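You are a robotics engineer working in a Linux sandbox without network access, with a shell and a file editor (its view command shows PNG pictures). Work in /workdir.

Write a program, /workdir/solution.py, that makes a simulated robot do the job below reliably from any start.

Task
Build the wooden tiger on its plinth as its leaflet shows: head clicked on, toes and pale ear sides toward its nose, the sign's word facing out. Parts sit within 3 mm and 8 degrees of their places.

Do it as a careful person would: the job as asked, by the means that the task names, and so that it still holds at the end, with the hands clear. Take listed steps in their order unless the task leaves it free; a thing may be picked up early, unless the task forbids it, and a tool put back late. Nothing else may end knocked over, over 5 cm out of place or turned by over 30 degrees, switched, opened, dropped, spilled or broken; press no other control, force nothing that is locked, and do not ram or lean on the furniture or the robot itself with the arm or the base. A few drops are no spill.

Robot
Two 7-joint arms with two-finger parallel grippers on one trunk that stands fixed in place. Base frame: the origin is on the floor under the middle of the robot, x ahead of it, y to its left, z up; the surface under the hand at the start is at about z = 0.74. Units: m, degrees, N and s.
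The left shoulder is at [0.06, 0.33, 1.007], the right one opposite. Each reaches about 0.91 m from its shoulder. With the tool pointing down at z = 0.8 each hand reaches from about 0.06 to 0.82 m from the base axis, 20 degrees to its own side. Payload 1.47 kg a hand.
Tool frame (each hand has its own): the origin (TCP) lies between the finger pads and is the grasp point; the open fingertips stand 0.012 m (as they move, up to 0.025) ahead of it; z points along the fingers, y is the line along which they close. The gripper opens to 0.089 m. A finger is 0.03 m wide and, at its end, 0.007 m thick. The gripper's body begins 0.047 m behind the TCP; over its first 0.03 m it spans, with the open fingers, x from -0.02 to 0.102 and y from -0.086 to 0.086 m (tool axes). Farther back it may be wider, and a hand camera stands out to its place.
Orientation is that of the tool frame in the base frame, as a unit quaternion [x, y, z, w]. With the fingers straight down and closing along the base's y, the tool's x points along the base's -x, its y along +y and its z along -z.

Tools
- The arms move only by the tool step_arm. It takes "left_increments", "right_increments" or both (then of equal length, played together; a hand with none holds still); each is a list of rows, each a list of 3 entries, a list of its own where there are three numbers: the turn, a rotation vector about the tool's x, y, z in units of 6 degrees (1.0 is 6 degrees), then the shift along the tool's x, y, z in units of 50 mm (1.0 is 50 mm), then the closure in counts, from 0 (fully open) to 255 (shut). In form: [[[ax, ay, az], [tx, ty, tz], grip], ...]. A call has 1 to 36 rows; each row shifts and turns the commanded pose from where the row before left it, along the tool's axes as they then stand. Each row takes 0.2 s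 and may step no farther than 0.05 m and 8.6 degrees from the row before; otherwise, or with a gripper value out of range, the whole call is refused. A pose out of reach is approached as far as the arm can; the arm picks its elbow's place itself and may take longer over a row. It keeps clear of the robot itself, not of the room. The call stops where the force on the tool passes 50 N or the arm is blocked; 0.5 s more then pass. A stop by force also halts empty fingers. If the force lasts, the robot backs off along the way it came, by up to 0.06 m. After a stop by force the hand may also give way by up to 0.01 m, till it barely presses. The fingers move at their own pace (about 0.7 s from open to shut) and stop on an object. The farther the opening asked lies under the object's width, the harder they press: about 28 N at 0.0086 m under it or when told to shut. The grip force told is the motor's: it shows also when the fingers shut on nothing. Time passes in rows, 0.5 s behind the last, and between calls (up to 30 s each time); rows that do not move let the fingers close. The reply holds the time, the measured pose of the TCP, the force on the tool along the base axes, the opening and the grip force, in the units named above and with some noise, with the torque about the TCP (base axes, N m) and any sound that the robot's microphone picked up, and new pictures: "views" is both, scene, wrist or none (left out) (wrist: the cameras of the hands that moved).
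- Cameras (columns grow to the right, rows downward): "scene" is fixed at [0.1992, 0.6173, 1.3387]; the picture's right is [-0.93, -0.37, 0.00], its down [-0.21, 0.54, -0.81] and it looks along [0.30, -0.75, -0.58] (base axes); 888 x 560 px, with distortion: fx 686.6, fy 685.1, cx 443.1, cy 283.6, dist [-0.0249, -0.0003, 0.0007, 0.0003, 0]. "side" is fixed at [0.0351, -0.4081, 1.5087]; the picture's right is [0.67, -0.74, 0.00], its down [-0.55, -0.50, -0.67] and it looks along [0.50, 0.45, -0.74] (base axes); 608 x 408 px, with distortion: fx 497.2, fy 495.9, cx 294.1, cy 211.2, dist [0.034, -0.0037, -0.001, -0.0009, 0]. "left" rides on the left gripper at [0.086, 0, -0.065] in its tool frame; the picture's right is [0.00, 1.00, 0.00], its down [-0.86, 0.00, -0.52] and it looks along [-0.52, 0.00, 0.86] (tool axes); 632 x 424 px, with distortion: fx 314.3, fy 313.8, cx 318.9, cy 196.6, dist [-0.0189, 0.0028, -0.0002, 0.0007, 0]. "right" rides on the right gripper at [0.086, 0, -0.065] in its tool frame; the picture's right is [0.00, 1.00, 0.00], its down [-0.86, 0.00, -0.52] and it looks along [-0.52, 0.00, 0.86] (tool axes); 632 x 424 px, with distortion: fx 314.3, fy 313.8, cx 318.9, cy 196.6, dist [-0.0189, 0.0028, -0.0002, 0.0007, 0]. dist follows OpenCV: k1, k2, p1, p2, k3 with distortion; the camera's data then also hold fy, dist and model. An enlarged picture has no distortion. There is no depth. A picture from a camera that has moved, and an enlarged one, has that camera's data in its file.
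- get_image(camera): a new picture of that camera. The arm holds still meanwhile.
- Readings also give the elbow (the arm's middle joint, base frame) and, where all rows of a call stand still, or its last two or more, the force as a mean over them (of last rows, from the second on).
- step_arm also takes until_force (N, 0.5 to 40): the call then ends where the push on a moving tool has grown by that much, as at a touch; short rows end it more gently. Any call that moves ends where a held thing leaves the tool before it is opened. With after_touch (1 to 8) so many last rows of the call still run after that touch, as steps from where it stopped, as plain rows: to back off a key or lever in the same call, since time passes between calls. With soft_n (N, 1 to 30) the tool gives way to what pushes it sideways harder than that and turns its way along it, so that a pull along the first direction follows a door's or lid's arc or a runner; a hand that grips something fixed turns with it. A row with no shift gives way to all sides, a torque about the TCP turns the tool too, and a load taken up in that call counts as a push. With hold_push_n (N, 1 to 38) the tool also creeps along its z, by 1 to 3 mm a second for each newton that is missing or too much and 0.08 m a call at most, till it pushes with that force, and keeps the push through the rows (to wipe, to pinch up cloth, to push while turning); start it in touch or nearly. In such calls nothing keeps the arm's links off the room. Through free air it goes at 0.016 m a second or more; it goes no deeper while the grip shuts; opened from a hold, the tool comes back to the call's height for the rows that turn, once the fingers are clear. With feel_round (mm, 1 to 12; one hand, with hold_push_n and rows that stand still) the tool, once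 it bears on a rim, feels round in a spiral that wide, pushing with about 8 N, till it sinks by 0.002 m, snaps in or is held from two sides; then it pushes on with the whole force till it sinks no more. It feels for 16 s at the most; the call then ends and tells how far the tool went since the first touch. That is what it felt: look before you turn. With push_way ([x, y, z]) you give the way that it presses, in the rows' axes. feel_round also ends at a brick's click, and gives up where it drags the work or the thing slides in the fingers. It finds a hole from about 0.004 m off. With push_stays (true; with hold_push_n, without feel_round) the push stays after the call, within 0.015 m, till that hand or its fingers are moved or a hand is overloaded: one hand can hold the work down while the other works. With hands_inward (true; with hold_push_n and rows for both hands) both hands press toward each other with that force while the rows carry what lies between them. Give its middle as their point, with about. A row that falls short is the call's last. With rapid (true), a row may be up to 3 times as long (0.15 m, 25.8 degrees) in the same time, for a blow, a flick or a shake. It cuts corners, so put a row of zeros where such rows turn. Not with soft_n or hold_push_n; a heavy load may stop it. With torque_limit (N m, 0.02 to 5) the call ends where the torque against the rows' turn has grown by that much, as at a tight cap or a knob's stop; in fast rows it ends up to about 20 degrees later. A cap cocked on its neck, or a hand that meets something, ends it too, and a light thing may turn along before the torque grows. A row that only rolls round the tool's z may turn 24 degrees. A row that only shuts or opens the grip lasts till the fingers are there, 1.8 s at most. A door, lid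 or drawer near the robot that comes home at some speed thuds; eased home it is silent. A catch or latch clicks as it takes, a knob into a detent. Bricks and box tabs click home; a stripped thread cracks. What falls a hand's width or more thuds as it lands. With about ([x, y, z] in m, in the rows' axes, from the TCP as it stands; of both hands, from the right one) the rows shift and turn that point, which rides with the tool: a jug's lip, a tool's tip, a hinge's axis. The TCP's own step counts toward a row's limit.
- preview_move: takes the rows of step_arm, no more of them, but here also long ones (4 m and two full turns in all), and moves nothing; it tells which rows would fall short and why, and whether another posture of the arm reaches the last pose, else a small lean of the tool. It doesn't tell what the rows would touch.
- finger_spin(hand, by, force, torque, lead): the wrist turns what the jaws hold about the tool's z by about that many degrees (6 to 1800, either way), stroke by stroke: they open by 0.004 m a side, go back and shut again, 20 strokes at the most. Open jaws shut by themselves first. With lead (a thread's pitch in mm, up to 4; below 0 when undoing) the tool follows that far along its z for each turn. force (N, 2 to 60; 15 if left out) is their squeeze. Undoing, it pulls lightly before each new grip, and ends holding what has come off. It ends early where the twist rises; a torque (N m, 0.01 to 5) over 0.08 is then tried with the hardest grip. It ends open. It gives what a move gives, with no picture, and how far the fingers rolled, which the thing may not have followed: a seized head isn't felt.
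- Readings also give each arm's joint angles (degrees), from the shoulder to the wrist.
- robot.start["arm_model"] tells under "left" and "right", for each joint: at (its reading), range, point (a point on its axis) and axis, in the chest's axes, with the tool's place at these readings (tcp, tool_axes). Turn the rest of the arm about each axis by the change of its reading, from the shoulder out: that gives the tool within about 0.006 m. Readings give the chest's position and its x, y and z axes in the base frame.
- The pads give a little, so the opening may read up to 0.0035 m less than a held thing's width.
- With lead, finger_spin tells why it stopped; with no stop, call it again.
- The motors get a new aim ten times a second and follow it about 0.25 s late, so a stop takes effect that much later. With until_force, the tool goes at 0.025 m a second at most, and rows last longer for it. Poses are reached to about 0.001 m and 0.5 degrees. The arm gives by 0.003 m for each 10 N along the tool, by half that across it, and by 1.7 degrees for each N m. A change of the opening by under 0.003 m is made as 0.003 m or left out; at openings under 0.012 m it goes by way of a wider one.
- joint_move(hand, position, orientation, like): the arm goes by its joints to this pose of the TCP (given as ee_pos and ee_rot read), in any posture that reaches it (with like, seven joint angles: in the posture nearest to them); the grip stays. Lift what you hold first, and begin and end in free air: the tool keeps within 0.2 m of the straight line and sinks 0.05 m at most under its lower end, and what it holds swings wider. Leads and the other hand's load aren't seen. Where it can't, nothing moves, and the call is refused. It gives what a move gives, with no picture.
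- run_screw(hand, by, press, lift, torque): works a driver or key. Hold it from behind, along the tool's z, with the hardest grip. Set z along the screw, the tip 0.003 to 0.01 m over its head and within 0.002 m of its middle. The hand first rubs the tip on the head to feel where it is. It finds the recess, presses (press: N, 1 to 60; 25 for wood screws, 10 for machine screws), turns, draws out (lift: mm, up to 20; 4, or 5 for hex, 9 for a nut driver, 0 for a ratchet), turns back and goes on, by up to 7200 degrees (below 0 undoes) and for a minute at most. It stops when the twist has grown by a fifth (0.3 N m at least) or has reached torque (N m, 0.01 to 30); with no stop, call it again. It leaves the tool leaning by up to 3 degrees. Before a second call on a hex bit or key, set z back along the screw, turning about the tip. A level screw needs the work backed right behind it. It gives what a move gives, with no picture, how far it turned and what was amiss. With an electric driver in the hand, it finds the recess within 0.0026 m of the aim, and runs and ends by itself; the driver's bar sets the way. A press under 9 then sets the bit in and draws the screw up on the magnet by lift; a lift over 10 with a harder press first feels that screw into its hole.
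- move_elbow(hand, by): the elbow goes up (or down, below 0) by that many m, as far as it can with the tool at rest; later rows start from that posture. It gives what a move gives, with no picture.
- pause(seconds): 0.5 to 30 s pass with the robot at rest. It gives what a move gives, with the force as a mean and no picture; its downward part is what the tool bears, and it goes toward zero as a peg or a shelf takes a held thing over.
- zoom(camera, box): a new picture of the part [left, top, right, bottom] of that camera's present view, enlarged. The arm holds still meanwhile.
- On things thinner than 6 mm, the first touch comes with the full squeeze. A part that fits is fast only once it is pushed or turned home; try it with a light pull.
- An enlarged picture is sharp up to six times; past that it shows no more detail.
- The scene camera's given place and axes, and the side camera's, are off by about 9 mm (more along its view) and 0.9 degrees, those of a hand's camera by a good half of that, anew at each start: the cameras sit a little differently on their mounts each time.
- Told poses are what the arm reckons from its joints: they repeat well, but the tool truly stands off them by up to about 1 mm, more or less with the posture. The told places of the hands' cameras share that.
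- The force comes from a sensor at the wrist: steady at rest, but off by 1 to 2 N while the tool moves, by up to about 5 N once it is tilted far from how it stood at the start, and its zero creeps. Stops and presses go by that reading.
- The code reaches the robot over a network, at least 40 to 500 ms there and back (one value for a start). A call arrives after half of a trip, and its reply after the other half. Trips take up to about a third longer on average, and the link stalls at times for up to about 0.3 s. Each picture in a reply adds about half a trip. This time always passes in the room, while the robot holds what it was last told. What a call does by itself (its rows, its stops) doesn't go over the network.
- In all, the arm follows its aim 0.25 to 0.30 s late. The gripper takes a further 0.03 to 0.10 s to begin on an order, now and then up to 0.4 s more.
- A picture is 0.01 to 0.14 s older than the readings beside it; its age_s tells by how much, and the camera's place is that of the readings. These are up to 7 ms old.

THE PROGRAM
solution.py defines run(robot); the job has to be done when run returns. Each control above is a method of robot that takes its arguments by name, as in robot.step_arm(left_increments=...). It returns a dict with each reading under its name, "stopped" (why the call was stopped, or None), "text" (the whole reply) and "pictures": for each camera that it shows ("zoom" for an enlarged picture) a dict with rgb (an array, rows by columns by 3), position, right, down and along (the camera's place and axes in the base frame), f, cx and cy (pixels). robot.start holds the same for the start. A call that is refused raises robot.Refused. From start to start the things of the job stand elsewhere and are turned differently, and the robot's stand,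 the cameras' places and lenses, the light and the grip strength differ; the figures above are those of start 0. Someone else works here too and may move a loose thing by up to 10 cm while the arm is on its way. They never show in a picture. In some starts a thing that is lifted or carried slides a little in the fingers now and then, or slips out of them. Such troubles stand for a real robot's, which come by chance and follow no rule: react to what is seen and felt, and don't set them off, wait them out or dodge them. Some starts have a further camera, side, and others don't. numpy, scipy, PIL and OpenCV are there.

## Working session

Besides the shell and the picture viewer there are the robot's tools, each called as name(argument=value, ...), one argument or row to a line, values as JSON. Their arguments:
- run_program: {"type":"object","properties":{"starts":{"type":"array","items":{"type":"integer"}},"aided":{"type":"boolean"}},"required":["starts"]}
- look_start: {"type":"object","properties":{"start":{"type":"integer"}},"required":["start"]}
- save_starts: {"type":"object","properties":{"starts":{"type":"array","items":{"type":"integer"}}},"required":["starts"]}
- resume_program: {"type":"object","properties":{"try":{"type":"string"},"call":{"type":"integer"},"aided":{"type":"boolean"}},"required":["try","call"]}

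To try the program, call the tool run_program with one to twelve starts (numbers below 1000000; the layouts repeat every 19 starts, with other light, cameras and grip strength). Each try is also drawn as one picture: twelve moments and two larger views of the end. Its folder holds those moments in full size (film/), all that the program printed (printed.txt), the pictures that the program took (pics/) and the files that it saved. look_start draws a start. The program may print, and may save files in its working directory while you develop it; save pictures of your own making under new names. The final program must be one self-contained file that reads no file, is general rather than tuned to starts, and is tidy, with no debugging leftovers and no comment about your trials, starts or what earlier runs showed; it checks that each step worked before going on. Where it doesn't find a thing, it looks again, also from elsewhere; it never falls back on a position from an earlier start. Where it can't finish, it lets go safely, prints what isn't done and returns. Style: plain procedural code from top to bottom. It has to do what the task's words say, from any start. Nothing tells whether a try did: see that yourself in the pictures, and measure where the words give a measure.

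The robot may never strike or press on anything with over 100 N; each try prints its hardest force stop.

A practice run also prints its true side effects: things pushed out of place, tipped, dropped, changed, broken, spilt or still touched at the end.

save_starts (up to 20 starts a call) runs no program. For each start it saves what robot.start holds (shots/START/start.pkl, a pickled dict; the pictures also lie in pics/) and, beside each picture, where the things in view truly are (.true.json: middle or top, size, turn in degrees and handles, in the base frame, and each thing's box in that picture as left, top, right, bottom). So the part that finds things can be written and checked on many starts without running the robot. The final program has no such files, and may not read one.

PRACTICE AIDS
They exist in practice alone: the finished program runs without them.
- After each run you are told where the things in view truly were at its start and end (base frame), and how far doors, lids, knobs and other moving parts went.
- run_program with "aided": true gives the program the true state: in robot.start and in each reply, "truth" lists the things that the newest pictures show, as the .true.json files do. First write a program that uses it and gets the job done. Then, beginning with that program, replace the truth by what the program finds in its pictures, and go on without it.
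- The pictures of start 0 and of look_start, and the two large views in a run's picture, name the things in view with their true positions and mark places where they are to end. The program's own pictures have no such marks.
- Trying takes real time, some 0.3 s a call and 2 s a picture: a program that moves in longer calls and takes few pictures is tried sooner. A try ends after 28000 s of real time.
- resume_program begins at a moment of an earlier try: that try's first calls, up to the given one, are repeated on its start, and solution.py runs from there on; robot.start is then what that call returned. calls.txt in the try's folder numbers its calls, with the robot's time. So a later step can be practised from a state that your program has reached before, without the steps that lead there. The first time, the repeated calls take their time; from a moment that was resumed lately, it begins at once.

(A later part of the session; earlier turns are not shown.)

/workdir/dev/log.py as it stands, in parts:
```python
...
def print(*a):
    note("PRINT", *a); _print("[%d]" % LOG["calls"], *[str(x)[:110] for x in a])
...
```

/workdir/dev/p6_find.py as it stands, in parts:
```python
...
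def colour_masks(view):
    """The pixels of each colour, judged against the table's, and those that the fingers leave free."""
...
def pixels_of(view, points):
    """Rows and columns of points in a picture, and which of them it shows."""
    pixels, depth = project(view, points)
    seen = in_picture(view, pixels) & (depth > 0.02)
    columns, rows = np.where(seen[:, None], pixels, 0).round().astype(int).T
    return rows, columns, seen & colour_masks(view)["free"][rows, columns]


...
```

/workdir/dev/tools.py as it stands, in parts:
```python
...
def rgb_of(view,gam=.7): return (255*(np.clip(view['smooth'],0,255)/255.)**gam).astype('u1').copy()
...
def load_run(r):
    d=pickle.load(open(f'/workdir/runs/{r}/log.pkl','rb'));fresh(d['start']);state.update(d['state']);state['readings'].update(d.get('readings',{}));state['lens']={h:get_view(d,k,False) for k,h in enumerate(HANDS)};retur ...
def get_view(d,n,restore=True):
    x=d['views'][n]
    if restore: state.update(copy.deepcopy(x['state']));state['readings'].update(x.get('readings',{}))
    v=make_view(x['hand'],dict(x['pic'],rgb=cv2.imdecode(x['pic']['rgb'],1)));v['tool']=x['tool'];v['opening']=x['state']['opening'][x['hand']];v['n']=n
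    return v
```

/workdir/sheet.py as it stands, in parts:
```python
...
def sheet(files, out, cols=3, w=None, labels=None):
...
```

View /workdir/runs/033_start161/film.png

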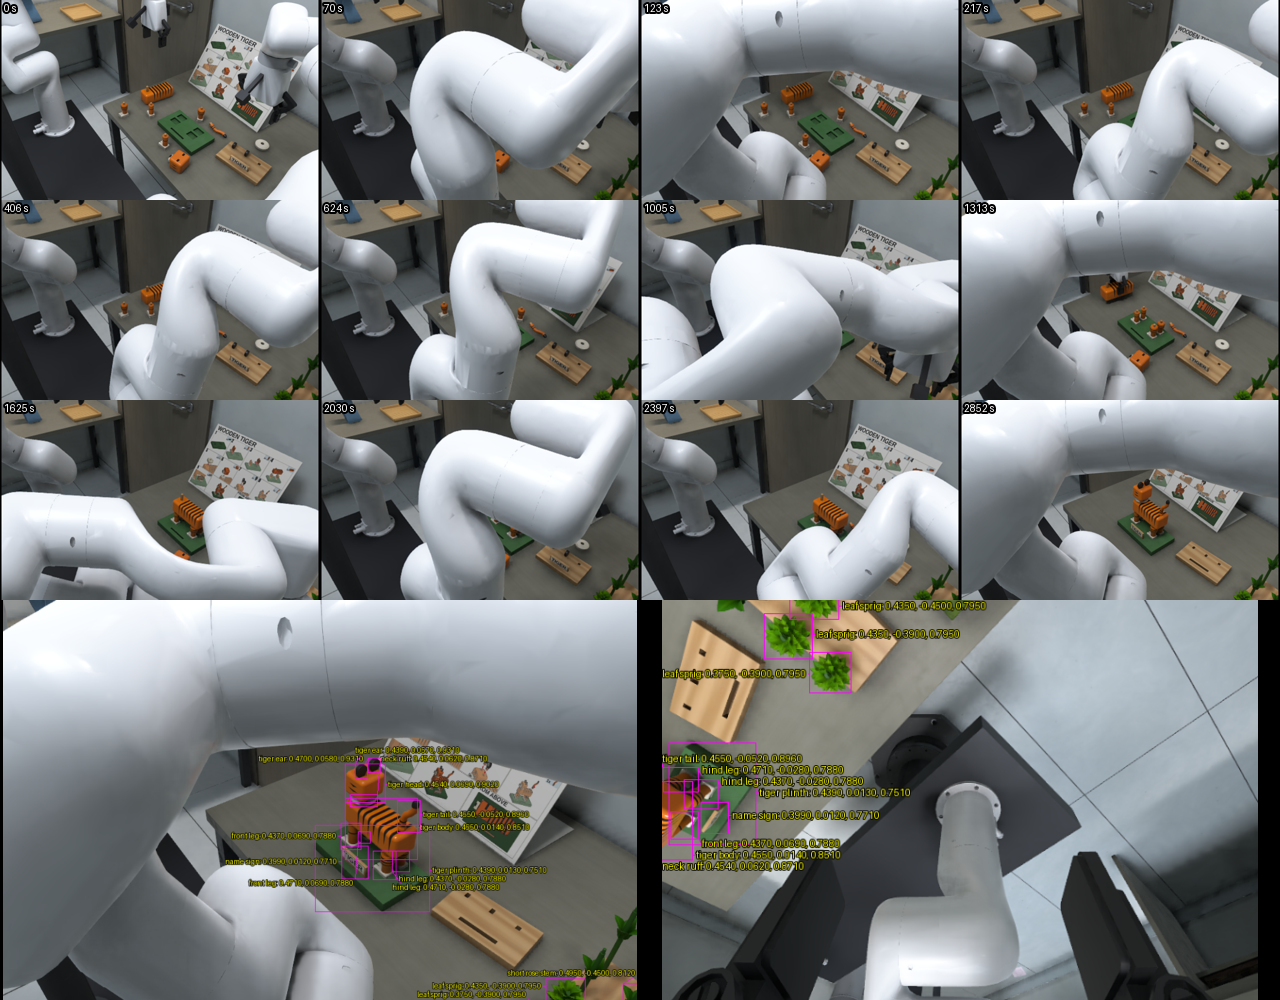

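```bash
cd /workdir; sed -n 1,58p runs/033_start161/log.txt | cut -c1-220
```

```text
[20 34s] cameras True table 738.0
[22 58s]   confirm plinth None [10] (1.1 -0.0 0.2)(-0.2 0.2 0.0) 0.99/960 0.61/981 
[26 64s] identify stand [11] 23 (519 -437 746) yaw -1 0.26 1088 rival stand 0.19 1088 rejected
[30 70s] identify stand [12] 23 (507 -243 746) yaw -82 0.30 777 rival stand 0.28 780 rejected
[34 76s] identify stand [13] 22 (574 -455 746) yaw -5 0.10 1007 rival stand 0.07 1002 rejected
[37 84s] identify body [14] 17 (482 258 779) yaw -6 0.92 1271 rival body 0.74 1261 OK
[39 89s] identify head [15] 22 (319 -88 762) yaw -76 0.98 651 rival head 0.64 446 OK
[41 93s] identify hind leg [16] 49 (299 235 774) yaw -1 0.91 844 rival hind leg 0.85 806 OK
[42 93s] identify front leg [17] 48 (393 175 773) yaw -105 0.95 724 rival front leg 0.78 658 OK
[44 108s] identify front leg [18] 48 (687 -85 772) yaw -6 0.35 593 rival front leg 0.32 537 rejected
[45 108s] identify hind leg [19] 49 (539 36 774) yaw -143 0.95 1265 rival hind leg 0.90 1151 OK
[47 123s] identify front leg [20] 33 (333 5 773) yaw -82 0.97 560 rival front leg 0.77 540 OK
[48 123s] identify tail [21] 19 (548 -54 746) yaw -18 0.97 388 rival tail 0.32 244 OK
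[51 134s] identify ruff [22] 22 (237 -425 745) yaw 147 0.22 311  rejected
[53 141s] identify ruff [23] 23 (765 -438 745) yaw -155 0.31 312  rejected
[55 147s] identify ruff [24] 22 (815 -48 746) yaw -61 0.57 527  rejected
[78 202s]   confirm plinth None [33] (-0.1 -0.3 -0.2)(0.2 0.1 0.0) 0.99/998 0.57/1008 
[80 210s] identify stand [34] 22 (507 -423 746) yaw 180 0.40 734 rival stand 0.37 733 rejected
[82 217s] identify stand [35] 22 (552 -424 746) yaw 0 0.19 850 rival stand 0.17 842 rejected
[84 222s] identify stand [36] 20 (480 -412 746) yaw -23 0.14 1126 rival stand 0.14 1128 rejected
[86 231s] search (849 -149 761) r 39 [37] False ['sign 0.60', 'ruff 0.47', 'ear 0.43'] []
[92 311s] search (680 -460 745) r 35 [38, 39, 40] False ['sign 0.74', 'ruff 0.53', 'ear 0.65', 'sign 0.37', 'ear 0.49'] []
[94 328s] search (821 -436 751) r 60 [41] False ['sign 0.38', 'ruff 0.51', 'ear 0.73'] []
[100 406s] search (561 -356 774) r 30 [42, 43, 44] False ['sign 0.89', 'ruff 0.46', 'ear 0.73', 'sign 0.49', 'ear 0.38'] []
[110 477s] search (332 -380 742) r 17 [45, 46, 47] False ['sign 0.70', 'ruff 0.39', 'ear 0.68', 'sign 0.38', 'ear 0.41'] []
[112 495s] search (281 -358 785) r 26 [48] False ['sign 0.45', 'ruff 0.35', 'ear 0.38'] []
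[118 574s] search (468 -209 741) r 23 [49, 50, 51] False ['sign 0.57', 'ruff 0.66', 'ear 0.50', 'sign 0.56', 'ruff 0.57'] []
[120 600s] search (855 -423 784) r 26 [52] False ['sign 0.77', 'ruff 0.45', 'ear 0.45'] []
[124 650s] search (548 -86 786) r 18 [53, 54] False ['sign 0.49', 'ruff 0.42', 'ear 0.70', 'ear 0.35'] []
[130 718s] search (439 57 760) r 60 [55, 56, 57] False ['sign 0.56', 'ruff 0.51', 'ear 0.57', 'sign 0.44', 'ear 0.22'] []
[138 815s] search (439 -33 760) r 60 [58, 59, 60, 61] False ['sign 0.92', 'ruff 0.67', 'ear 0.62', 'sign 0.49', 'ruff 0.43', 'ear 0.46'] []
[140 833s] identify ruff [62] 23 (687 -460 745) yaw 27 0.20 343  rejected
[142 840s] identify ruff [63] 22 (115 -481 746) yaw 51 0.14 305  rejected
[143 840s] identify ruff [64] 24 (241 -361 746) yaw -112 0.22 343  rejected
[165 892s]   confirm plinth None [73] (-0.6 -0.3 0.5)(0.1 0.6 -0.0) 0.87/1332 0.52/1341 
[167 897s] identify stand [74] 23 (502 -215 746) yaw -82 0.87 962 rival stand 0.76 964 OK
[169 903s] identify sign [75] 4 (475 -219 759) yaw -82 0.93 600 rival sign 0.42 350 OK
[171 905s] identify ear [76] 5 (522 -158 760) yaw -83 0.85 228 rival ear 0.78 150 OK
[173 908s] identify ear [77] 5 (527 -207 760) yaw -83 0.89 214 rival ear 0.85 140 OK
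[177 924s] search (230 -113 770) r 70 [78, 79] False ['ruff 0.65', 'ruff 0.37'] []
[181 940s] search (240 -492 745) r 35 [80] False ['ruff 0.48'] []
[184 953s] search (445 144 750) r 61 [81] False ['ruff 0.28'] []
[188 975s] search (363 116 759) r 53 [82, 83] False ['ruff 0.75', 'ruff 0.51'] []
[191 1005s] search (364 -360 768) r 24 [84] False ['ruff 0.42'] []
[195 1023s] search (496 -171 759) r 60 [85] False ['ruff 0.35'] []
[197 1038s] search (508 -260 760) r 60 [86] False ['ruff 0.34'] []
[199 1048s] search (438 57 761) r 60 [87] False ['ruff -0.10'] []
[203 1071s] search (439 -33 760) r 60 [88, 89] False ['ruff 0.69', 'ruff 0.28'] []
[207 1100s] identify ruff [90] 24 (237 -502 745) yaw -109 0.15 353  rejected
[209 1107s] identify ruff [91] 24 (819 -451 746) yaw -45 0.26 333  rejected
[211 1114s] identify ruff [92] 23 (247 -448 745) yaw -123 0.02 339  rejected
[211 1114s]   plan front leg 0.0 cpu 2
[211 1114s]   plan front leg 0.0 cpu 2
[212 1124s] take left front leg (6 0 64) slant 0 cost 0.0
[216 1129s]   measure front leg [93] (-0.2 -0.1 0.6)(-0.6 0.1 -0.3) 0.94 760 
[219 1134s]   measure front leg [93, 94] (0.1 -0.1 0.4)(0.1 0.0 0.1) 0.94 640 
[220 1136s]   gap 21.2 of 21.6
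[222 1139s]   low way (0 6 6 5 5 5) off (-0.1 0.1 -1.0)(-0.2 -0.0 0.1)
```

```bash
cd /workdir; cat dev/p6_find.py
```

```text
# ---------------------------------------------------------------- finding the parts

MAIN_COLOUR = {"plinth": "green", "stand": "wood", "ruff": "white"}
# Where the stand holds things upright.
STAND_PLACES = [("sign", (0, -0.028, 0.004)), ("ear", (-0.055, 0.0253, 0.006)), ("ear", (-0.005, 0.0253, 0.006)),
                ("tail", (0.045, 0.0253, 0.004))]
BASES = ("plinth", "stand")
SEARCH_ORDER = (("body",), ("head",), ("front leg", "hind leg"), ("tail",), ("ruff",))
# Where the left hand looks over the table from: position, yaw and pitch. The right one mirrors it.
SURVEY = (((0.36, 0.10, 1.07), -165, 12), ((0.54, 0.12, 1.09), -15, 10),
          ((0.53, 0.34, 1.09), 50, 10), ((0.35, 0.34, 1.07), 130, 10))
CELL = 0.004
AREA = np.array([(0.10, -0.50), (0.86, 0.60)])


def ground(view, pixels):
    """Where the rays through pixels meet the table's plane."""
    origin, directions = camera_of(view)[:3, 3], rays(view, pixels)
    return origin + directions * ((state["table"] - origin[2]) / np.minimum(directions[:, 2:], -1e-6))


def colour_masks(view):
    """The pixels of each colour, judged against the table's, and those that the fingers leave free."""
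    if "masks" not in view:
        free = ~covering(view, hand_in(view), 4)
        pixels = grid(*[range(0, size, 6) for size in view["size"]]).astype(int)
        colours = view["smooth"][pixels[:, 1], pixels[:, 0]] + 4
        weights = free[pixels[:, 1], pixels[:, 0]] * (colours.max(1) < 1.4 * colours.min(1))
        weights = weights * np.exp(-((ground(view, pixels)[:, :2] - (0.45, 0)) ** 2 / (0.02, 0.12)).sum(1)) + 1e-9
        plain = np.array([np.quantile(channel, 0.5, weights=weights, method="inverted_cdf") for channel in colours.T])
        red, green, blue = np.moveaxis(np.log((view["smooth"] + 4) / plain), 2, 0)
        warmth, light = red - green, (red + green + blue) / 3
        bare = (np.abs(warmth) < 0.07) & (np.abs(green - blue) < 0.14) & (light > -0.55) & (light < 0.22)
        view["masks"] = {
            "orange": ndimage.binary_closing(warmth > 0.3, iterations=3),
            "green": warmth < -0.14,
            "wood": (warmth > 0.09) & (warmth < 0.3) & (light > -0.5),
            "white": (np.abs(warmth) < 0.09) & (light > 0.25),
            "coloured": ndimage.binary_dilation(np.maximum(red, green) - blue > 0.22, iterations=5),
            "plain": bare,
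            "bare": ndimage.binary_erosion(bare | ~free, iterations=4, border_value=1),
            "free": free,
        }
    return view["masks"]


def pixels_of(view, points):
    """Rows and columns of points in a picture, and which of them it shows."""
    pixels, depth = project(view, points)
    seen = in_picture(view, pixels) & (depth > 0.02)
    columns, rows = np.where(seen[:, None], pixels, 0).round().astype(int).T
    return rows, columns, seen & colour_masks(view)["free"][rows, columns]


def cell_centres(heights):
    return grid(*[np.arange(low, high, CELL) for low, high in AREA.T], state["table"] + np.array(heights))


def agreement(views, masks, top):
    """For each cell over the table, up to a height, how well the pictures agree that it lies in their masks."""
    layers = []
    for height in np.arange(CELL / 2, top, CELL):
        points, votes, count = cell_centres([height]), 0, 0
        for view, mask in zip(views, masks):
            rows, columns, seen = pixels_of(view, points)
            votes, count = votes + (seen & mask[rows, columns]), count + seen
        layers.append(np.float32(votes / np.maximum(count, 2)) ** 2)
    return np.stack(layers, 1).reshape(len(np.arange(*AREA[:, 0], CELL)), -1, len(layers))


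def colour_volumes(views):
    return {colour: agreement(views, [colour_masks(view)[colour] for view in views], 0.076)
            for colour in ("orange", "green", "wood", "white")}


def cells_of(points):
    return np.floor((points - np.r_[AREA[0] - CELL / 2, state["table"]]) / CELL).astype(int)


@functools.cache
def rest_poses(kind):
    """The ways in which a part can lie firmly on a table."""
    core = lattice(SHAPES[kind], 0.003)
    middle = core[distance_to(SHAPES[kind], core) < 0].mean(0)
    points, rests = corners(SHAPES[kind]) - middle, []
    tipped = ring(np.sin(0.15), [0, 0, -np.cos(0.15)])
    for *down, offset in sorted(ConvexHull(points).equations.tolist(), key=lambda plane: -plane[3]):
        if all(T[2, :3] @ down > -0.9 for T in rests):
            R = Rotation.align_vectors([-Z], [down])[0].as_matrix()
            if (points @ R.T @ tipped.T).max(0).min() > -offset:
                rests.append(pose(-offset * Z - R @ middle, R))
    return rests


def usual_poses(kind):
    """The ways in which a part comes: upright, but for the tail, which lies on either side."""
    return [T for T in rest_poses(kind) if (abs(T[2, 1]) > 0.9 if kind == "tail" else T[2, 2] > 0.99)]


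@functools.cache
def filling(kind):
    """Points that fill a part and a little more."""
    points = lattice(SHAPES[kind], 0.003, 0.006)
    return points[distance_to(SHAPES[kind], points) < 0.005]


@functools.cache
def probes(kind):
    """Points in a part's main colour, and points close round it."""
    solids = [body for body in SHAPES[kind] if not body["mark"]]
    coloured = [body for body in solids if body["colour"] == MAIN_COLOUR.get(kind, "orange")]
    points, rng = lattice(solids, 0.003, 0.012), np.random.default_rng(0)
    inside, around = distance_to(coloured, points) < -0.0005, np.abs(distance_to(solids, points) - 0.008) < 0.003
    return rng.choice(points[inside], 100), rng.choice(points[around], 160)


def matches(kind, volume, rest):
    """(score, pose) pairs at which a part fills its colour's cells, with few of them close round it."""
    inside, around = probes(kind)
    layer = cells_of(apply(rest, inside).mean(0) + state["table"] * Z)[2]
    spots, found = np.argwhere(volume[:, :, layer] > 0.3), []
    for yaw in range(0, 360, 10):
        T = pose(np.r_[AREA[0], state["table"]], about(Z, yaw)) @ rest
        cells = cells_of(apply(T, np.r_[inside, around]))
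        weights = np.repeat([1 / len(inside), -1 / len(around)], [len(inside), len(around)]) * (cells[:, 2] >= 0)
        x, y = (np.clip(spots[:, k, None] + cells[:, k], 0, volume.shape[k] - 1) for k in (0, 1))
        scores = volume[x, y, np.clip(cells[:, 2], 0, volume.shape[2] - 1)] @ weights
        while len(scores) and scores.max() > 0.25:
            best = spots[scores.argmax()]
            found.append((scores.max(), shifted(T, np.r_[best * CELL, 0])))
            scores = scores * (np.linalg.norm(spots - best, axis=1) * CELL > 0.03)
    return found


def cells_of_parts(shape):
    """Mask of the cells that the known parts fill."""
    filled = np.zeros(shape, bool)
    for part in located():
        cells = cells_of(apply(part["pose"], filling(part["kind"])))
        filled[tuple(np.clip(cells, 0, np.array(shape) - 1).T)] = True
    return filled


def likely_places(kinds, volumes):
    """Places where one of these parts may be, the best first, each a list of (score, kind, pose)."""
    found = []
    for kind in kinds:
        volume = volumes[MAIN_COLOUR.get(kind, "orange")]
        volume = volume * ~cells_of_parts(volume.shape)
        found += [(score, kind, T) for rest in usual_poses(kind) for score, T in matches(kind, volume, rest)]
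    places = []
    for score, kind, T in sorted(found, key=lambda item: -item[0]):
        near = [place for place in places if np.linalg.norm(middle_of(kind, T) - middle_of(*place[0][1:])) < 0.03]
        if not near:
            places.append([(score, kind, T)])
        elif score > 0.6 * near[0][0][0] and all(kind != known or apart(T, U)[1] > 15 for _, known, U in near[0]):
            near[0].append((score, kind, T))
    return places


def map_clutter(views):
    """Note the table's top, and points on what else stands about: coloured things, and leaflets that lean away."""
    axes = [np.arange(0.1, 1.0, 0.01), np.arange(-0.65, 0.65, 0.01), state["table"] + np.arange(0, 0.28, 0.01)]
    points, shape = grid(*axes), [len(axis) for axis in axes]
    known = [(body, part["pose"]) for part in located() for body in SHAPES[part["kind"]]]
    clear, coloured, count = np.zeros((3, *shape), int)
    for view in views:
        rows, columns, seen = (values.reshape(shape) for values in pixels_of(view, points))
        masks, explained = colour_masks(view), covering(view, known, 9)
        clear += seen & (masks["bare"] | explained)[rows, columns]
        coloured += seen & (masks["coloured"] & ~explained)[rows, columns]
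        count += seen
    patches = ndimage.label(ndimage.binary_opening((clear >= np.maximum(0.7 * count, 2))[:, :, 0], iterations=2))[0]
    table = patches == np.bincount(patches[patches > 0], minlength=1).argmax()
    inland = ndimage.binary_erosion(ndimage.binary_fill_holes(table), iterations=6)
    state["bare"] = points.reshape(*shape, 3)[inland, 0]
    hidden = np.maximum.accumulate(table, 0) & (clear[:, :, 0] == 0)
    leaflets = ndimage.binary_dilation(ndimage.binary_opening(hidden, np.ones((8, 14))), iterations=4, mask=hidden)
    leaflets = ndimage.binary_closing(leaflets, np.ones((1, 15)))
    taken = (coloured >= np.maximum(0.8 * count, 2)) & (clear == 0)
    taken[ndimage.binary_dilation(leaflets, iterations=2)] = False
    taken = ndimage.binary_propagation(taken & (np.arange(shape[2]) == 0), np.ones((3, 3, 3)), taken)
    for k in range(shape[2]):
        taken[k // 2:, :, k] |= leaflets[:shape[0] - k // 2]
    state["clutter"] = points[(taken & ~ndimage.binary_erosion(taken)).ravel()]


def survey(variant):
    """Whole pictures of the table from both hands. Each variant looks from other places."""
    views = []
    for hand in HANDS:
        park(other(hand))
        if not state["load"][hand]:
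            set_fingers(hand, OPEN)
        side = side_of(hand)
        for (x, y, z), yaw, pitch in SURVEY:
            place = (x, y * side * (1 + 0.12 * variant) + 0.04, z + 0.02 * variant)
            G = pose(place, downward((yaw + 30 * variant) * side, pitch))
            if posture(hand, G) is not None:
                travel(hand, G)
                views.append(snap(hand))
    return views


def part_called(kind):
    return next(part for part in state["parts"] if part["kind"] == kind)


def missing(kinds=tuple(SHAPES)):
    held = [load["part"] for load in state["load"].values() if load]
    return [part for part in state["parts"] if part["kind"] in kinds and part["pose"] is None
            and part["step"] is None and not any(part is load for load in held)]


def set_pose(part, T):
    """Note where a part is. What is built on the plinth moves with it."""
    if part["kind"] == "plinth":
        for piece in state["parts"]:
            if piece["step"] is not None:
                piece["pose"] = None if T is None else T @ piece["seat"]
    elif part["step"] is not None and T is not None:
        part["seat"] = inverse(part_called("plinth")["pose"]) @ T
    part["pose"] = T


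def taken_up(kind, T):
    """Whether a part at this pose would fill much the same space as a known one."""
    for part in located():
        inside = distance_to(SHAPES[part["kind"]], apply(inverse(part["pose"]) @ T, SKINS[kind][::10])) < 0.001
        if inside.mean() > (0.55 if part["kind"] in BASES else 0.3):
            return True
    return False


def best_fit(guesses, view):
    """The kind, pose and support that come of the (kind, pose) guess that a picture bears out best."""
    for reach in (0.005, 0.003):
        fits = [(kind, *refit(kind, T, [view], reach)) for kind, T in guesses]
        guesses = [found[:2] for found in sorted(fits, key=lambda found: -merit(found[1:]))[:6]]
    fits = [(kind, *best_twin(kind, T, view)) for kind, T in dict(guesses[::-1]).items()]
    return max(fits, key=lambda found: merit(found[1:]))[:3]


def identify(guesses):
    """Look closely at one place, and note the part that one of the (kind, pose) guesses finds there."""
    guesses = [(kind, T) for kind, T in guesses if missing([kind]) and not taken_up(kind, T)]
    view = look_at(*guesses[0]) if guesses else None
    if view is not None:
        kind, T, share = best_fit(guesses[:80], view)
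        if share > GOOD_FIT:
            set_pose(missing([kind])[0], T)


def find_standing(groups, volumes):
    """Find missing parts that stand on the table as they came. The kinds in a group look alike from afar."""
    for kinds in groups:
        if missing(kinds):
            for place in likely_places(kinds, volumes)[:len(missing(kinds)) + 2]:
                identify([(kind, T) for _, kind, T in place])


def find_in_stand():
    stand = part_called("stand")["pose"]
    for kind, place in STAND_PLACES if stand is not None else ():
        yaws = range(0, 360, 90 if kind == "tail" else 180)
        identify([(kind, stand @ pose(place, about(Z, yaw))) for yaw in yaws])


def set_up_cameras(views):
    """Learn from the plinth how the cameras sit on the hands. Tells whether all pictures then agree."""
    for hand in HANDS:
        place_camera(hand, [view for view in views if view["hand"] == hand])
    places = likely_places(["plinth"], colour_volumes(views))
    if not places:
        return False
    merits = []
    for _, _, T in places[0]:
        good = sorted(views, key=lambda view: -shown(view, "plinth", T) / project(view, T[:3, 3])[1])[:3]
        merits.append(np.mean([refit("plinth", T, [view], 0.015, sink=0.005)[1] for view in good]))
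    if max(merits) < GOOD_FIT:
        return False
    plinth = part_called("plinth")
    plinth["pose"] = places[0][np.argmax(merits)][2]
    calibrate(views, [plinth], 0.02)
    shares = [support(view, SHAPES["plinth"], plinth["pose"], fingers_in(view))[0]
              for view in views if shown(view, "plinth", plinth["pose"]) > 0.6]
    if not shares or np.mean(shares) < GOOD_FIT:
        plinth["pose"] = None
    return plinth["pose"] is not None
```

```bash
cd /workdir; export OMP_NUM_THREADS=1 OPENBLAS_NUM_THREADS=1; cat dev/tools.py; cat dev/t_find.py | head -40; cat dev/v.py; grep -n "def make_view" -A22 dev/p3_fit.py dev/p5_look.py dev/p2_hand.py | cut -d- -f3- 
```

```text
import pickle,sys,os,time,glob,copy
sys.path.insert(0,'/workdir')
from sheet import sheet
import truth as TR
np.set_printoptions(precision=2,suppress=True,linewidth=170)
def rgb_of(view,gam=.7): return (255*(np.clip(view['smooth'],0,255)/255.)**gam).astype('u1').copy()
def overlay(view,items,others=[],gam=.7):
    im=rgb_of(view,gam)
    for solids,T in items:
        pl,ways,off,w=edge_offsets(view,solids,T,others,0.0008)
        px=project(view,pl)[0]
        for p,o,ww in zip(px,off,w):
            c=(0,255,0) if ww>.3 and abs(o)<.0003 else (255,0,255) if ww>.3 else (0,80,255)
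            cv2.circle(im,tuple((p*16).astype(int)),14,c,-1,cv2.LINE_AA,4)
    return im
def loadshots(r): return pickle.load(open(f'/workdir/runs/{r}/shots.pkl','rb'))
def desc(T): return np.r_[T[:3,3]*1e3,Rotation.from_matrix(T[:3,:3]).as_euler('ZYX',degrees=True)]
def topmap(extra=None,scale=400):
    im=np.zeros((int(1.0*scale),int(1.3*scale),3),'u1')+30
    def put(P,col):
        for p in P[np.argsort(P[:,2])]:
            cv2.circle(im,(int((.65-p[1])*scale),int((1.05-p[0])*scale)),2,col(p),-1)
    put(state['clutter'],lambda p:tuple(int(c) for c in cv2.applyColorMap(np.uint8([[np.clip((p[2]-.74)/.3*255,0,255)]]),cv2.COLORMAP_JET)[0,0][::-1]))
    for part in state['parts']:
        if part['pose'] is not None: put(apply(part['pose'],SKINS[part['kind']][::5]),lambda p:(230,230,230))
    return im
def load_run(r):
    d=pickle.load(open(f'/workdir/runs/{r}/log.pkl','rb'));fresh(d['start']);state.update(d['state']);state['readings'].update(d.get('readings',{}));state['lens']={h:get_view(d,k,False) for k,h in enumerate(HANDS)};return d
def get_view(d,n,restore=True):
    x=d['views'][n]
    if restore: state.update(copy.deepcopy(x['state']));state['readings'].update(x.get('readings',{}))
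    v=make_view(x['hand'],dict(x['pic'],rgb=cv2.imdecode(x['pic']['rgb'],1)));v['tool']=x['tool'];v['opening']=x['state']['opening'][x['hand']];v['n']=n
    return v
MODS=('p0_head','p1_shapes','p2_hand','p3_fit','p4_arm','p5_look','p6_find')
exec(open('/workdir/dev/env.py').read())
res=pickle.load(open('/workdir/keep/surv.pkl','rb'))
for s in [int(a) for a in sys.argv[1:]] or STARTS:
    V,T=survey_data(s);V=[v for v in V if v['tag']=='survey']
    state['parts']=[dict(kind=k,pose=None) for k in ('plinth','stand','front leg','front leg','hind leg','hind leg','body','ruff','head','ear','ear','tail','sign')]
    t=time.time()
    vol=colour_volumes(V);pl=likely_places(['plinth'],vol,True)
    F=[[refit('plinth',U,[v],.015,sink=.005) for v in best_views(V,'plinth',U,3)] for _,_,U in pl[0]]
    sc=[np.mean([f[1] for f in x]) for x in F];part_called('plinth')['pose']=pl[0][np.argmax(sc)][2]
    calibrate(V,[part_called('plinth')],.02)
    e=[apart(state['camera'][h],res[s]['camera'][h]) for h in HANDS]
    vol=colour_volumes(V);t1=time.time()-t
    msg=['plinth %s %s'%(np.round([p[0][0] for p in pl[:2]],2),np.round(sc,2))]
    for g in (('stand',),('body',),('head',),('front leg','hind leg'),('tail',),('ruff',)):
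        pl=likely_places(g,vol,True);n=len(missing(g));m=g[0][:4]
        for p in pl[:n+1]:
            d=min(np.linalg.norm(middle_of(*p[0][1:])-x['centre']) for x in T if NAMES[x['name']] in g)*1e3
            m+=' %.2f(%d,%d)'%(p[0][0],d,len(p))
        for p,part in zip(pl,missing(g)): part['kind'],part['pose']=p[0][1:]
        msg.append(m)
    print(s,'%.0f %.0fs'%(t1,time.time()-t),'ang %.2f %.2f'%(e[0][1],e[1][1]),' | '.join(msg),flush=True)
    pickle.dump((dict(state),V),open('/tmp/found%d.pkl'%s,'wb'))
exec(open('/workdir/dev/env.py').read())
ims=[];lab=[]
for a in sys.argv[1:]:
    r,ns=a.split(':');d=load_run(r)
    for n in map(int,ns.split(',')):
        v=get_view(d,n)
        E=[e for e in d['events'] if e[3][-1]==n]
        L=state['load'][v['hand']]
        if E:
            e=max(E,key=lambda e:e[5][1]);kind,T=e[1],e[5][0]
            wo=[p for p in state['parts'] if p['kind']==kind and p['pose'] is not None and apart(p['pose'],T)[0]<.02]
            ims.append(overlay(v,[(shape_of(kind),T)],hand_in(v)+neighbours(kind,T,wo[0] if wo else None)));lab.append('%s %d %s %.2f'%(r,n,kind,e[5][1]))
        elif L and v['f']>400:
            nx=d['views'][min(n+1,len(d['views'])-1)]['state']['load'][v['hand']] or L
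            ims.append(overlay(v,[(SHAPES[L['part']['kind']],v['tool']@nx['held'])],fingers_in(v)));lab.append('%s %d held'%(r,n))
        else: ims.append(rgb_of(v));lab.append('%s %d'%(r,n))
sheet(ims,'/workdir/pics/a.png',3 if len(ims)>4 else 2,520 if len(ims)>4 else 632,lab)
dev/p5_look.py:10:def make_view(hand, picture):
    """A picture without distortion, with the pose of the tool that took it."""
    rgb, f, (cx, cy) = picture["rgb"], picture["f"], (picture["cx"], picture["cy"])
    size = rgb.shape[1::-1]
    if "dist" in picture:
        lens, square = (np.array([[f, 0, cx], [0, fy, cy], [0, 0, 1]]) for fy in (picture["fy"], f))
        maps = cv2.initUndistortRectifyMap(lens, np.array(picture["dist"]), None, square, size, cv2.CV_32FC1)
        rgb = cv2.remap(rgb, *maps, cv2.INTER_LINEAR, borderMode=cv2.BORDER_REPLICATE)
    axes = Rotation.from_matrix(np.transpose([picture["right"], picture["down"], picture["along"]])).as_matrix()
    return {"hand": hand, "tool": pose(picture["position"], axes) @ inverse(CAMERA), "opening": state["opening"][hand],
            "f": f, "centre": np.array([cx, cy]), "size": np.array(size),
            "smooth": cv2.GaussianBlur(rgb.astype(np.float32), (0, 0), 0.8)}


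def planned_view(hand, T):
    """The whole view that a hand's camera would have with the tool at T."""
    return dict(state["lens"][hand], tool=T, opening=state["opening"][hand])


def snap(hand, points=None):
    """A new picture from a hand's camera, enlarged round some points if they are given."""
    if points is None:
        picture = call("get_image", camera=hand)["pictures"][hand]
```

```bash
cd /workdir; cat dev/p6_search.py
```

```text
# ---------------------------------------------------------------- finding a part that has fallen

BINS = 12  # directions into which edges are sorted


@functools.cache
def silhouettes(kind):
    """A part's edges as seen from all sides: its axes, places (m) and normals as complex numbers, and length."""
    view = {"hand": "left", "tool": inverse(state["camera"]["left"]), "f": 60 / size_of(kind),
            "centre": np.full(2, 500), "size": np.full(2, 1000)}
    found = []
    for k in range(200):
        R = turn(X * np.arccos(0.995 - k / 100)) @ about(Z, 137.5 * k)
        T = pose(SIGHT * Z - R @ bounds(kind).mean(0), R)
        places, normals, _ = outline_samples(view, SHAPES[kind], T, [], np.inf)
        some = np.linspace(0, len(places) - 1, 64).astype(int)
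        flat = places[:, :2] @ (1, 1j) * SIGHT / places[:, 2]
        found.append((R, flat[some], normals[some] @ (1, 1j), len(places)))
    return found


def edge_maps(view, frame, cell, half, known):
    """For each direction, how near each cell of a plane lies to a picture's edge that no known part explains."""
    steps = np.arange(-3 * half, 3 * half + 1) * cell / 3
    pixels = project(view, apply(frame, grid(steps, steps, [0])[:, [1, 0, 2]]))[0].reshape(len(steps), -1, 2)
    drawn = np.zeros(view["size"][::-1], np.uint8)
    for solids, T in known:
        placed = [(body, U) for others, U in known if others is not solids for body in others]
        places = outline_samples(view, solids, T, placed, np.inf)[0]
        for pixel, depth in zip(*project(view, places)):
            cv2.circle(drawn, pixel.round().astype(int).tolist(), int(0.001 * view["f"] / depth) + 1, 1, -1)
    new = in_picture(view, pixels, 3) & (cv2.remap(drawn, pixels.astype(np.float32), None, cv2.INTER_NEAREST) == 0)
    colour = cv2.GaussianBlur(cv2.remap(view["smooth"], pixels.astype(np.float32), None, cv2.INTER_LINEAR), (0, 0), 0.8)
    slopes = cv2.Sobel(colour, -1, 1, 0) + 1j * cv2.Sobel(colour, -1, 0, 1)
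    double = (slopes ** 2).sum(2)
    strength = new * np.clip((np.sqrt(np.abs(double) / (colour.sum(2) + 30)) - 0.7) / 1.5, 0, 1)
    maps, disc = [], cv2.getStructuringElement(cv2.MORPH_ELLIPSE, (9, 9))
    for k in range(BINS):
        aligned = np.clip((np.cos(np.angle(double) - 2 * np.pi * k / BINS) - 0.6) / 0.3, 0, 1)
        spread = cv2.dilate((strength * aligned).astype(np.float32), disc)
        maps.append(cv2.GaussianBlur(spread, (0, 0), 2)[::3, ::3])
    return (np.array(maps) * 255).astype(np.uint8)


def rough_poses(kind, view, centre, radius, count=60):
    """Poses, turned in any way and within radius of a point, at which a part's edges match a picture's."""
    right, _, _, origin = camera_of(view)[:3].T
    frame = pose(centre, Rotation.align_vectors([centre - origin, right], [Z, X], [np.inf, 1])[0].as_matrix())
    cell = max(size_of(kind) / 60, 0.0008)
    own, span = int(0.55 * size_of(kind) / cell), int(radius / cell)
    known = [(SHAPES[part["kind"]], part["pose"]) for part in located() if shown(view, part["kind"], part["pose"]) > 0]
    maps = edge_maps(view, frame, cell, own + span, known + [(finger_shape(view["opening"]), view["tool"])])
    windows = np.lib.stride_tricks.sliding_window_view(maps, (2 * span + 1, 2 * span + 1), (1, 2))
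    found = []
    for (R, places, normals, length), roll in itertools.product(silhouettes(kind), np.radians(range(0, 360, 9))):
        cells = places * np.exp(1j * roll) / cell + own * (1 + 1j)
        bins = np.round((np.angle(normals) + roll) / np.pi * BINS).astype(int) % BINS
        scores = windows[bins, cells.imag.round().astype(int), cells.real.round().astype(int)].sum(0, np.uint16)
        row, column = np.unravel_index(scores.argmax(), scores.shape)
        found.append(((scores.max() / 255 / len(bins) - 0.35) * np.sqrt(length), row - span, column - span, R, roll))
    poses = []
    for _, row, column, R, roll in sorted(found, key=lambda match: -match[0]):
        middle = apply(frame, (column * cell, row * cell, 0))
        axes = turn(np.cross(frame[:3, 2], unit(middle - origin))) @ frame[:3, :3] @ turn(roll * Z) @ R
        T = pose(middle - axes @ bounds(kind).mean(0), axes)
        if all(np.greater(apart(T, U, bounds(kind).mean(0)), (0.006, 20)).any() for U in poses):
            poses.append(T)
        if len(poses) == count:
            break
    return poses


def free_fit(kind, T, views, reach):
    """Fit a part that may lie in any way. Gives its pose, the pictures' support and the length of its edges.

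    Each picture is judged after a small fit of its own, as they disagree by the arm's error.
    """
    solids, others = SHAPES[kind], neighbours(kind, T)
    sightings = [(view, np.eye(4), hand_in(view) + others) for view in views]
    T = fit(solids, sightings, T, prior(2 * reach, 12), reach)
    own = [fit(solids, [sighting], T, prior(0.001, 0.5), 0.001) if len(views) > 1 else T for sighting in sightings]
    shares, lengths = np.transpose([support(view, solids, U, hidden) for (view, _, hidden), U in zip(sightings, own)])
    scales = [project(view, middle_of(kind, T))[1] / view["f"] / 0.0003 for view in views]
    points = apply(T, SKINS[kind][:200])
    sunk = points[:, 2] < state["table"] - 0.002
    for body, place in others:
        sunk |= distance_to([body], apply(inverse(place), points)) < -0.002
    return T, shares.mean() - min(0.1, 2 * sunk.mean()), lengths @ np.sqrt(scales)


def guess_poses(kind, view, centre, radius):
    """The poses near a point that suit one picture best, each also nearer to the camera and farther from it."""
    reach = max(0.003, size_of(kind) / 25)
    fits = [free_fit(kind, T, [view], reach) for T in rough_poses(kind, view, centre, radius) if not taken_up(kind, T)]
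    return [shifted(T, unit(sight_line(view, middle_of(kind, T))) * depth)
            for T, _, _ in sorted(fits, key=merit, reverse=True)[:10] for depth in (-0.008, 0, 0.008)]


def best_free_fit(kind, guesses, views):
    """The best fit that comes of some guessed poses, or of their twins."""
    for reach, kept, turns in ((0.004, 3, twins(kind)), (0.003, 4, [np.eye(4)]), (0.0015, 0, [])):
        fits = sorted((free_fit(kind, T, views, reach) for T in guesses), key=merit, reverse=True)
        guesses = [T @ twin for T, _, _ in fits[:kept] for twin in turns]
    return fits[0]


def lies_firm(kind, T):
    """Whether a part at this pose lies on the table or on a known part, and not in one."""
    gap = outline_of(kind, T)[:, 2].min() - state["table"]
    return gap > -0.004 and clearance(SHAPES[kind], T, obstacles()) < 0.005 and not taken_up(kind, T)


def search_round(centre, radius):
    """Look for the missing parts, lying in any way, within a radius of a point. Tells whether one was there."""
    kinds = sorted({part["kind"] for part in missing()} - set(BASES), key=size_of, reverse=True)
    first = kinds and look_at("ruff", pose(centre), radius=radius + size_of(kinds[0]) / 2)
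    found = []
    for kind in kinds if first else ():
        height = max(centre[2], state["table"] + size_of(kind) / 5)
        guesses = guess_poses(kind, first, np.r_[centre[:2], height], radius)
        if guesses and (fitted := best_free_fit(kind, guesses, [first]))[1] > 0.55:
            found.append((kind, fitted, guesses))
    for kind, (T, share, _), guesses in sorted(found, key=lambda item: -merit(item[1])):
        second = look_at(kind, T, radius=size_of(kind) / 2 + 0.01, unlike=first)
        if second:
            guesses += [T] + guess_poses(kind, second, middle_of(kind, T), 0.015)
            T, share, _ = best_free_fit(kind, guesses, [first, second])
        if share > (0.62 if second else 0.85) and lies_firm(kind, T):
            set_pose(missing([kind])[0], T)
            return True
    return False


def strange_volume(views):
    """For each cell over the table, how well the pictures agree on something unknown there."""
    known, strange = [(body, part["pose"]) for part in located() for body in SHAPES[part["kind"]]], []
    for view in views:
        masks = colour_masks(view)
        usual = masks["plain"].copy()
        for colour in {body["colour"] for body, _ in known} - {"pocket"}:
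            expected = masks[colour] if colour in ("green", "wood", "orange") else True
            usual |= expected & covering(view, [pair for pair in known if pair[0]["colour"] == colour], 2)
        strange.append(~usual)
    return ndimage.gaussian_filter(agreement(views, strange, 0.21), 1.0)


def new_things(views):
    """The (centre, radius) of each thing that has turned up on the table or the tiger, the clearest first."""
    volume = strange_volume(views) - ndimage.maximum_filter(state["background"], 3)
    volume *= ndimage.maximum_filter(cells_of_parts(volume.shape), 9) | (np.arange(volume.shape[2]) * CELL < 0.05)
    beyond = cKDTree(state["bare"]).query(cell_centres([0]))[0] > 0.09
    volume[beyond.reshape(volume.shape[:2])] = 0
    labels, count = ndimage.label(volume > 0.2)
    things = []
    for label in range(1, count + 1):
        cells = np.argwhere(labels == label)
        weights = volume[tuple(cells.T)] ** 2
        middle = weights @ cells / weights.sum()
        radius = min(0.015 + CELL * np.linalg.norm(cells - middle, axis=1).max(), 0.07)
        things.append((weights.max(), np.r_[AREA[0], state["table"] + CELL / 2] + middle * CELL, radius))
    return [thing[1:] for thing in sorted(things, key=lambda thing: -thing[0])]


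def find_fallen(views, volumes):
    """Find missing parts where something new or their colour shows, or else on the stand or the plinth."""
    places = new_things(views)[:len(missing()) + 3]
    places[1:1] = [(middle_of(kind, T), 0.035) for kinds in SEARCH_ORDER if missing(kinds)
                   for (_, kind, T), *_ in likely_places(kinds, volumes)[:1]]
    places += [(apply(part["pose"], (x, 0, 0.022)), 0.06) for part in located()[::-1] if part["kind"] in BASES
               for x in (-0.045, 0.045)]
    for centre, radius in places:
        while search_round(centre, radius):
            pass
```

```bash
cd /workdir; export OMP_NUM_THREADS=1 OPENBLAS_NUM_THREADS=1; cat > /tmp/w1.py <<'EOF'
exec(open('/workdir/dev/env.py').read())
d=load_run(sys.argv[1]);V=[get_view(d,n,False) for n in range(2,10)]
ims=[]
for v in V[4:]:
    m=colour_masks(v);ims.append(rgb_of(v,1))
    o=np.zeros_like(ims[-1]);o[m['plain']]=(60,60,60);o[m['wood']]=(200,160,90);o[m['white']]=255;o[m['orange']]=(255,80,0);o[m['green']]=(0,160,0);ims.append(o)
    for nm,P in (('ruff',(.623,-.19,.755)),('stand',(.503,-.19,.756)),('table',(.42,-.13,.74)),('table2',(.66,-.25,.74))):
        r,c,s=pixels_of(v,np.array([P]));print(nm,v['smooth'][r,c].round()[0] if s[0] else None,end=' ')
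    print()
sheet(ims,'/workdir/pics/a.png',2,560,['']*len(ims))
EOF
python /tmp/w1.py 033_start161
```

```text
ruff [243. 238. 226.] stand [204. 169. 125.] table [116. 117. 109.] table2 [132. 131. 122.] 
ruff [245. 243. 234.] stand [193. 163. 127.] table [156. 158. 153.] table2 [132. 132. 123.] 
ruff [255. 255. 255.] stand [246. 208. 167.] table [155. 155. 146.] table2 [147. 147. 137.] 
ruff [255. 255. 255.] stand [225. 187. 141.] table [143. 143. 133.] table2 [139. 138. 128.] 
```

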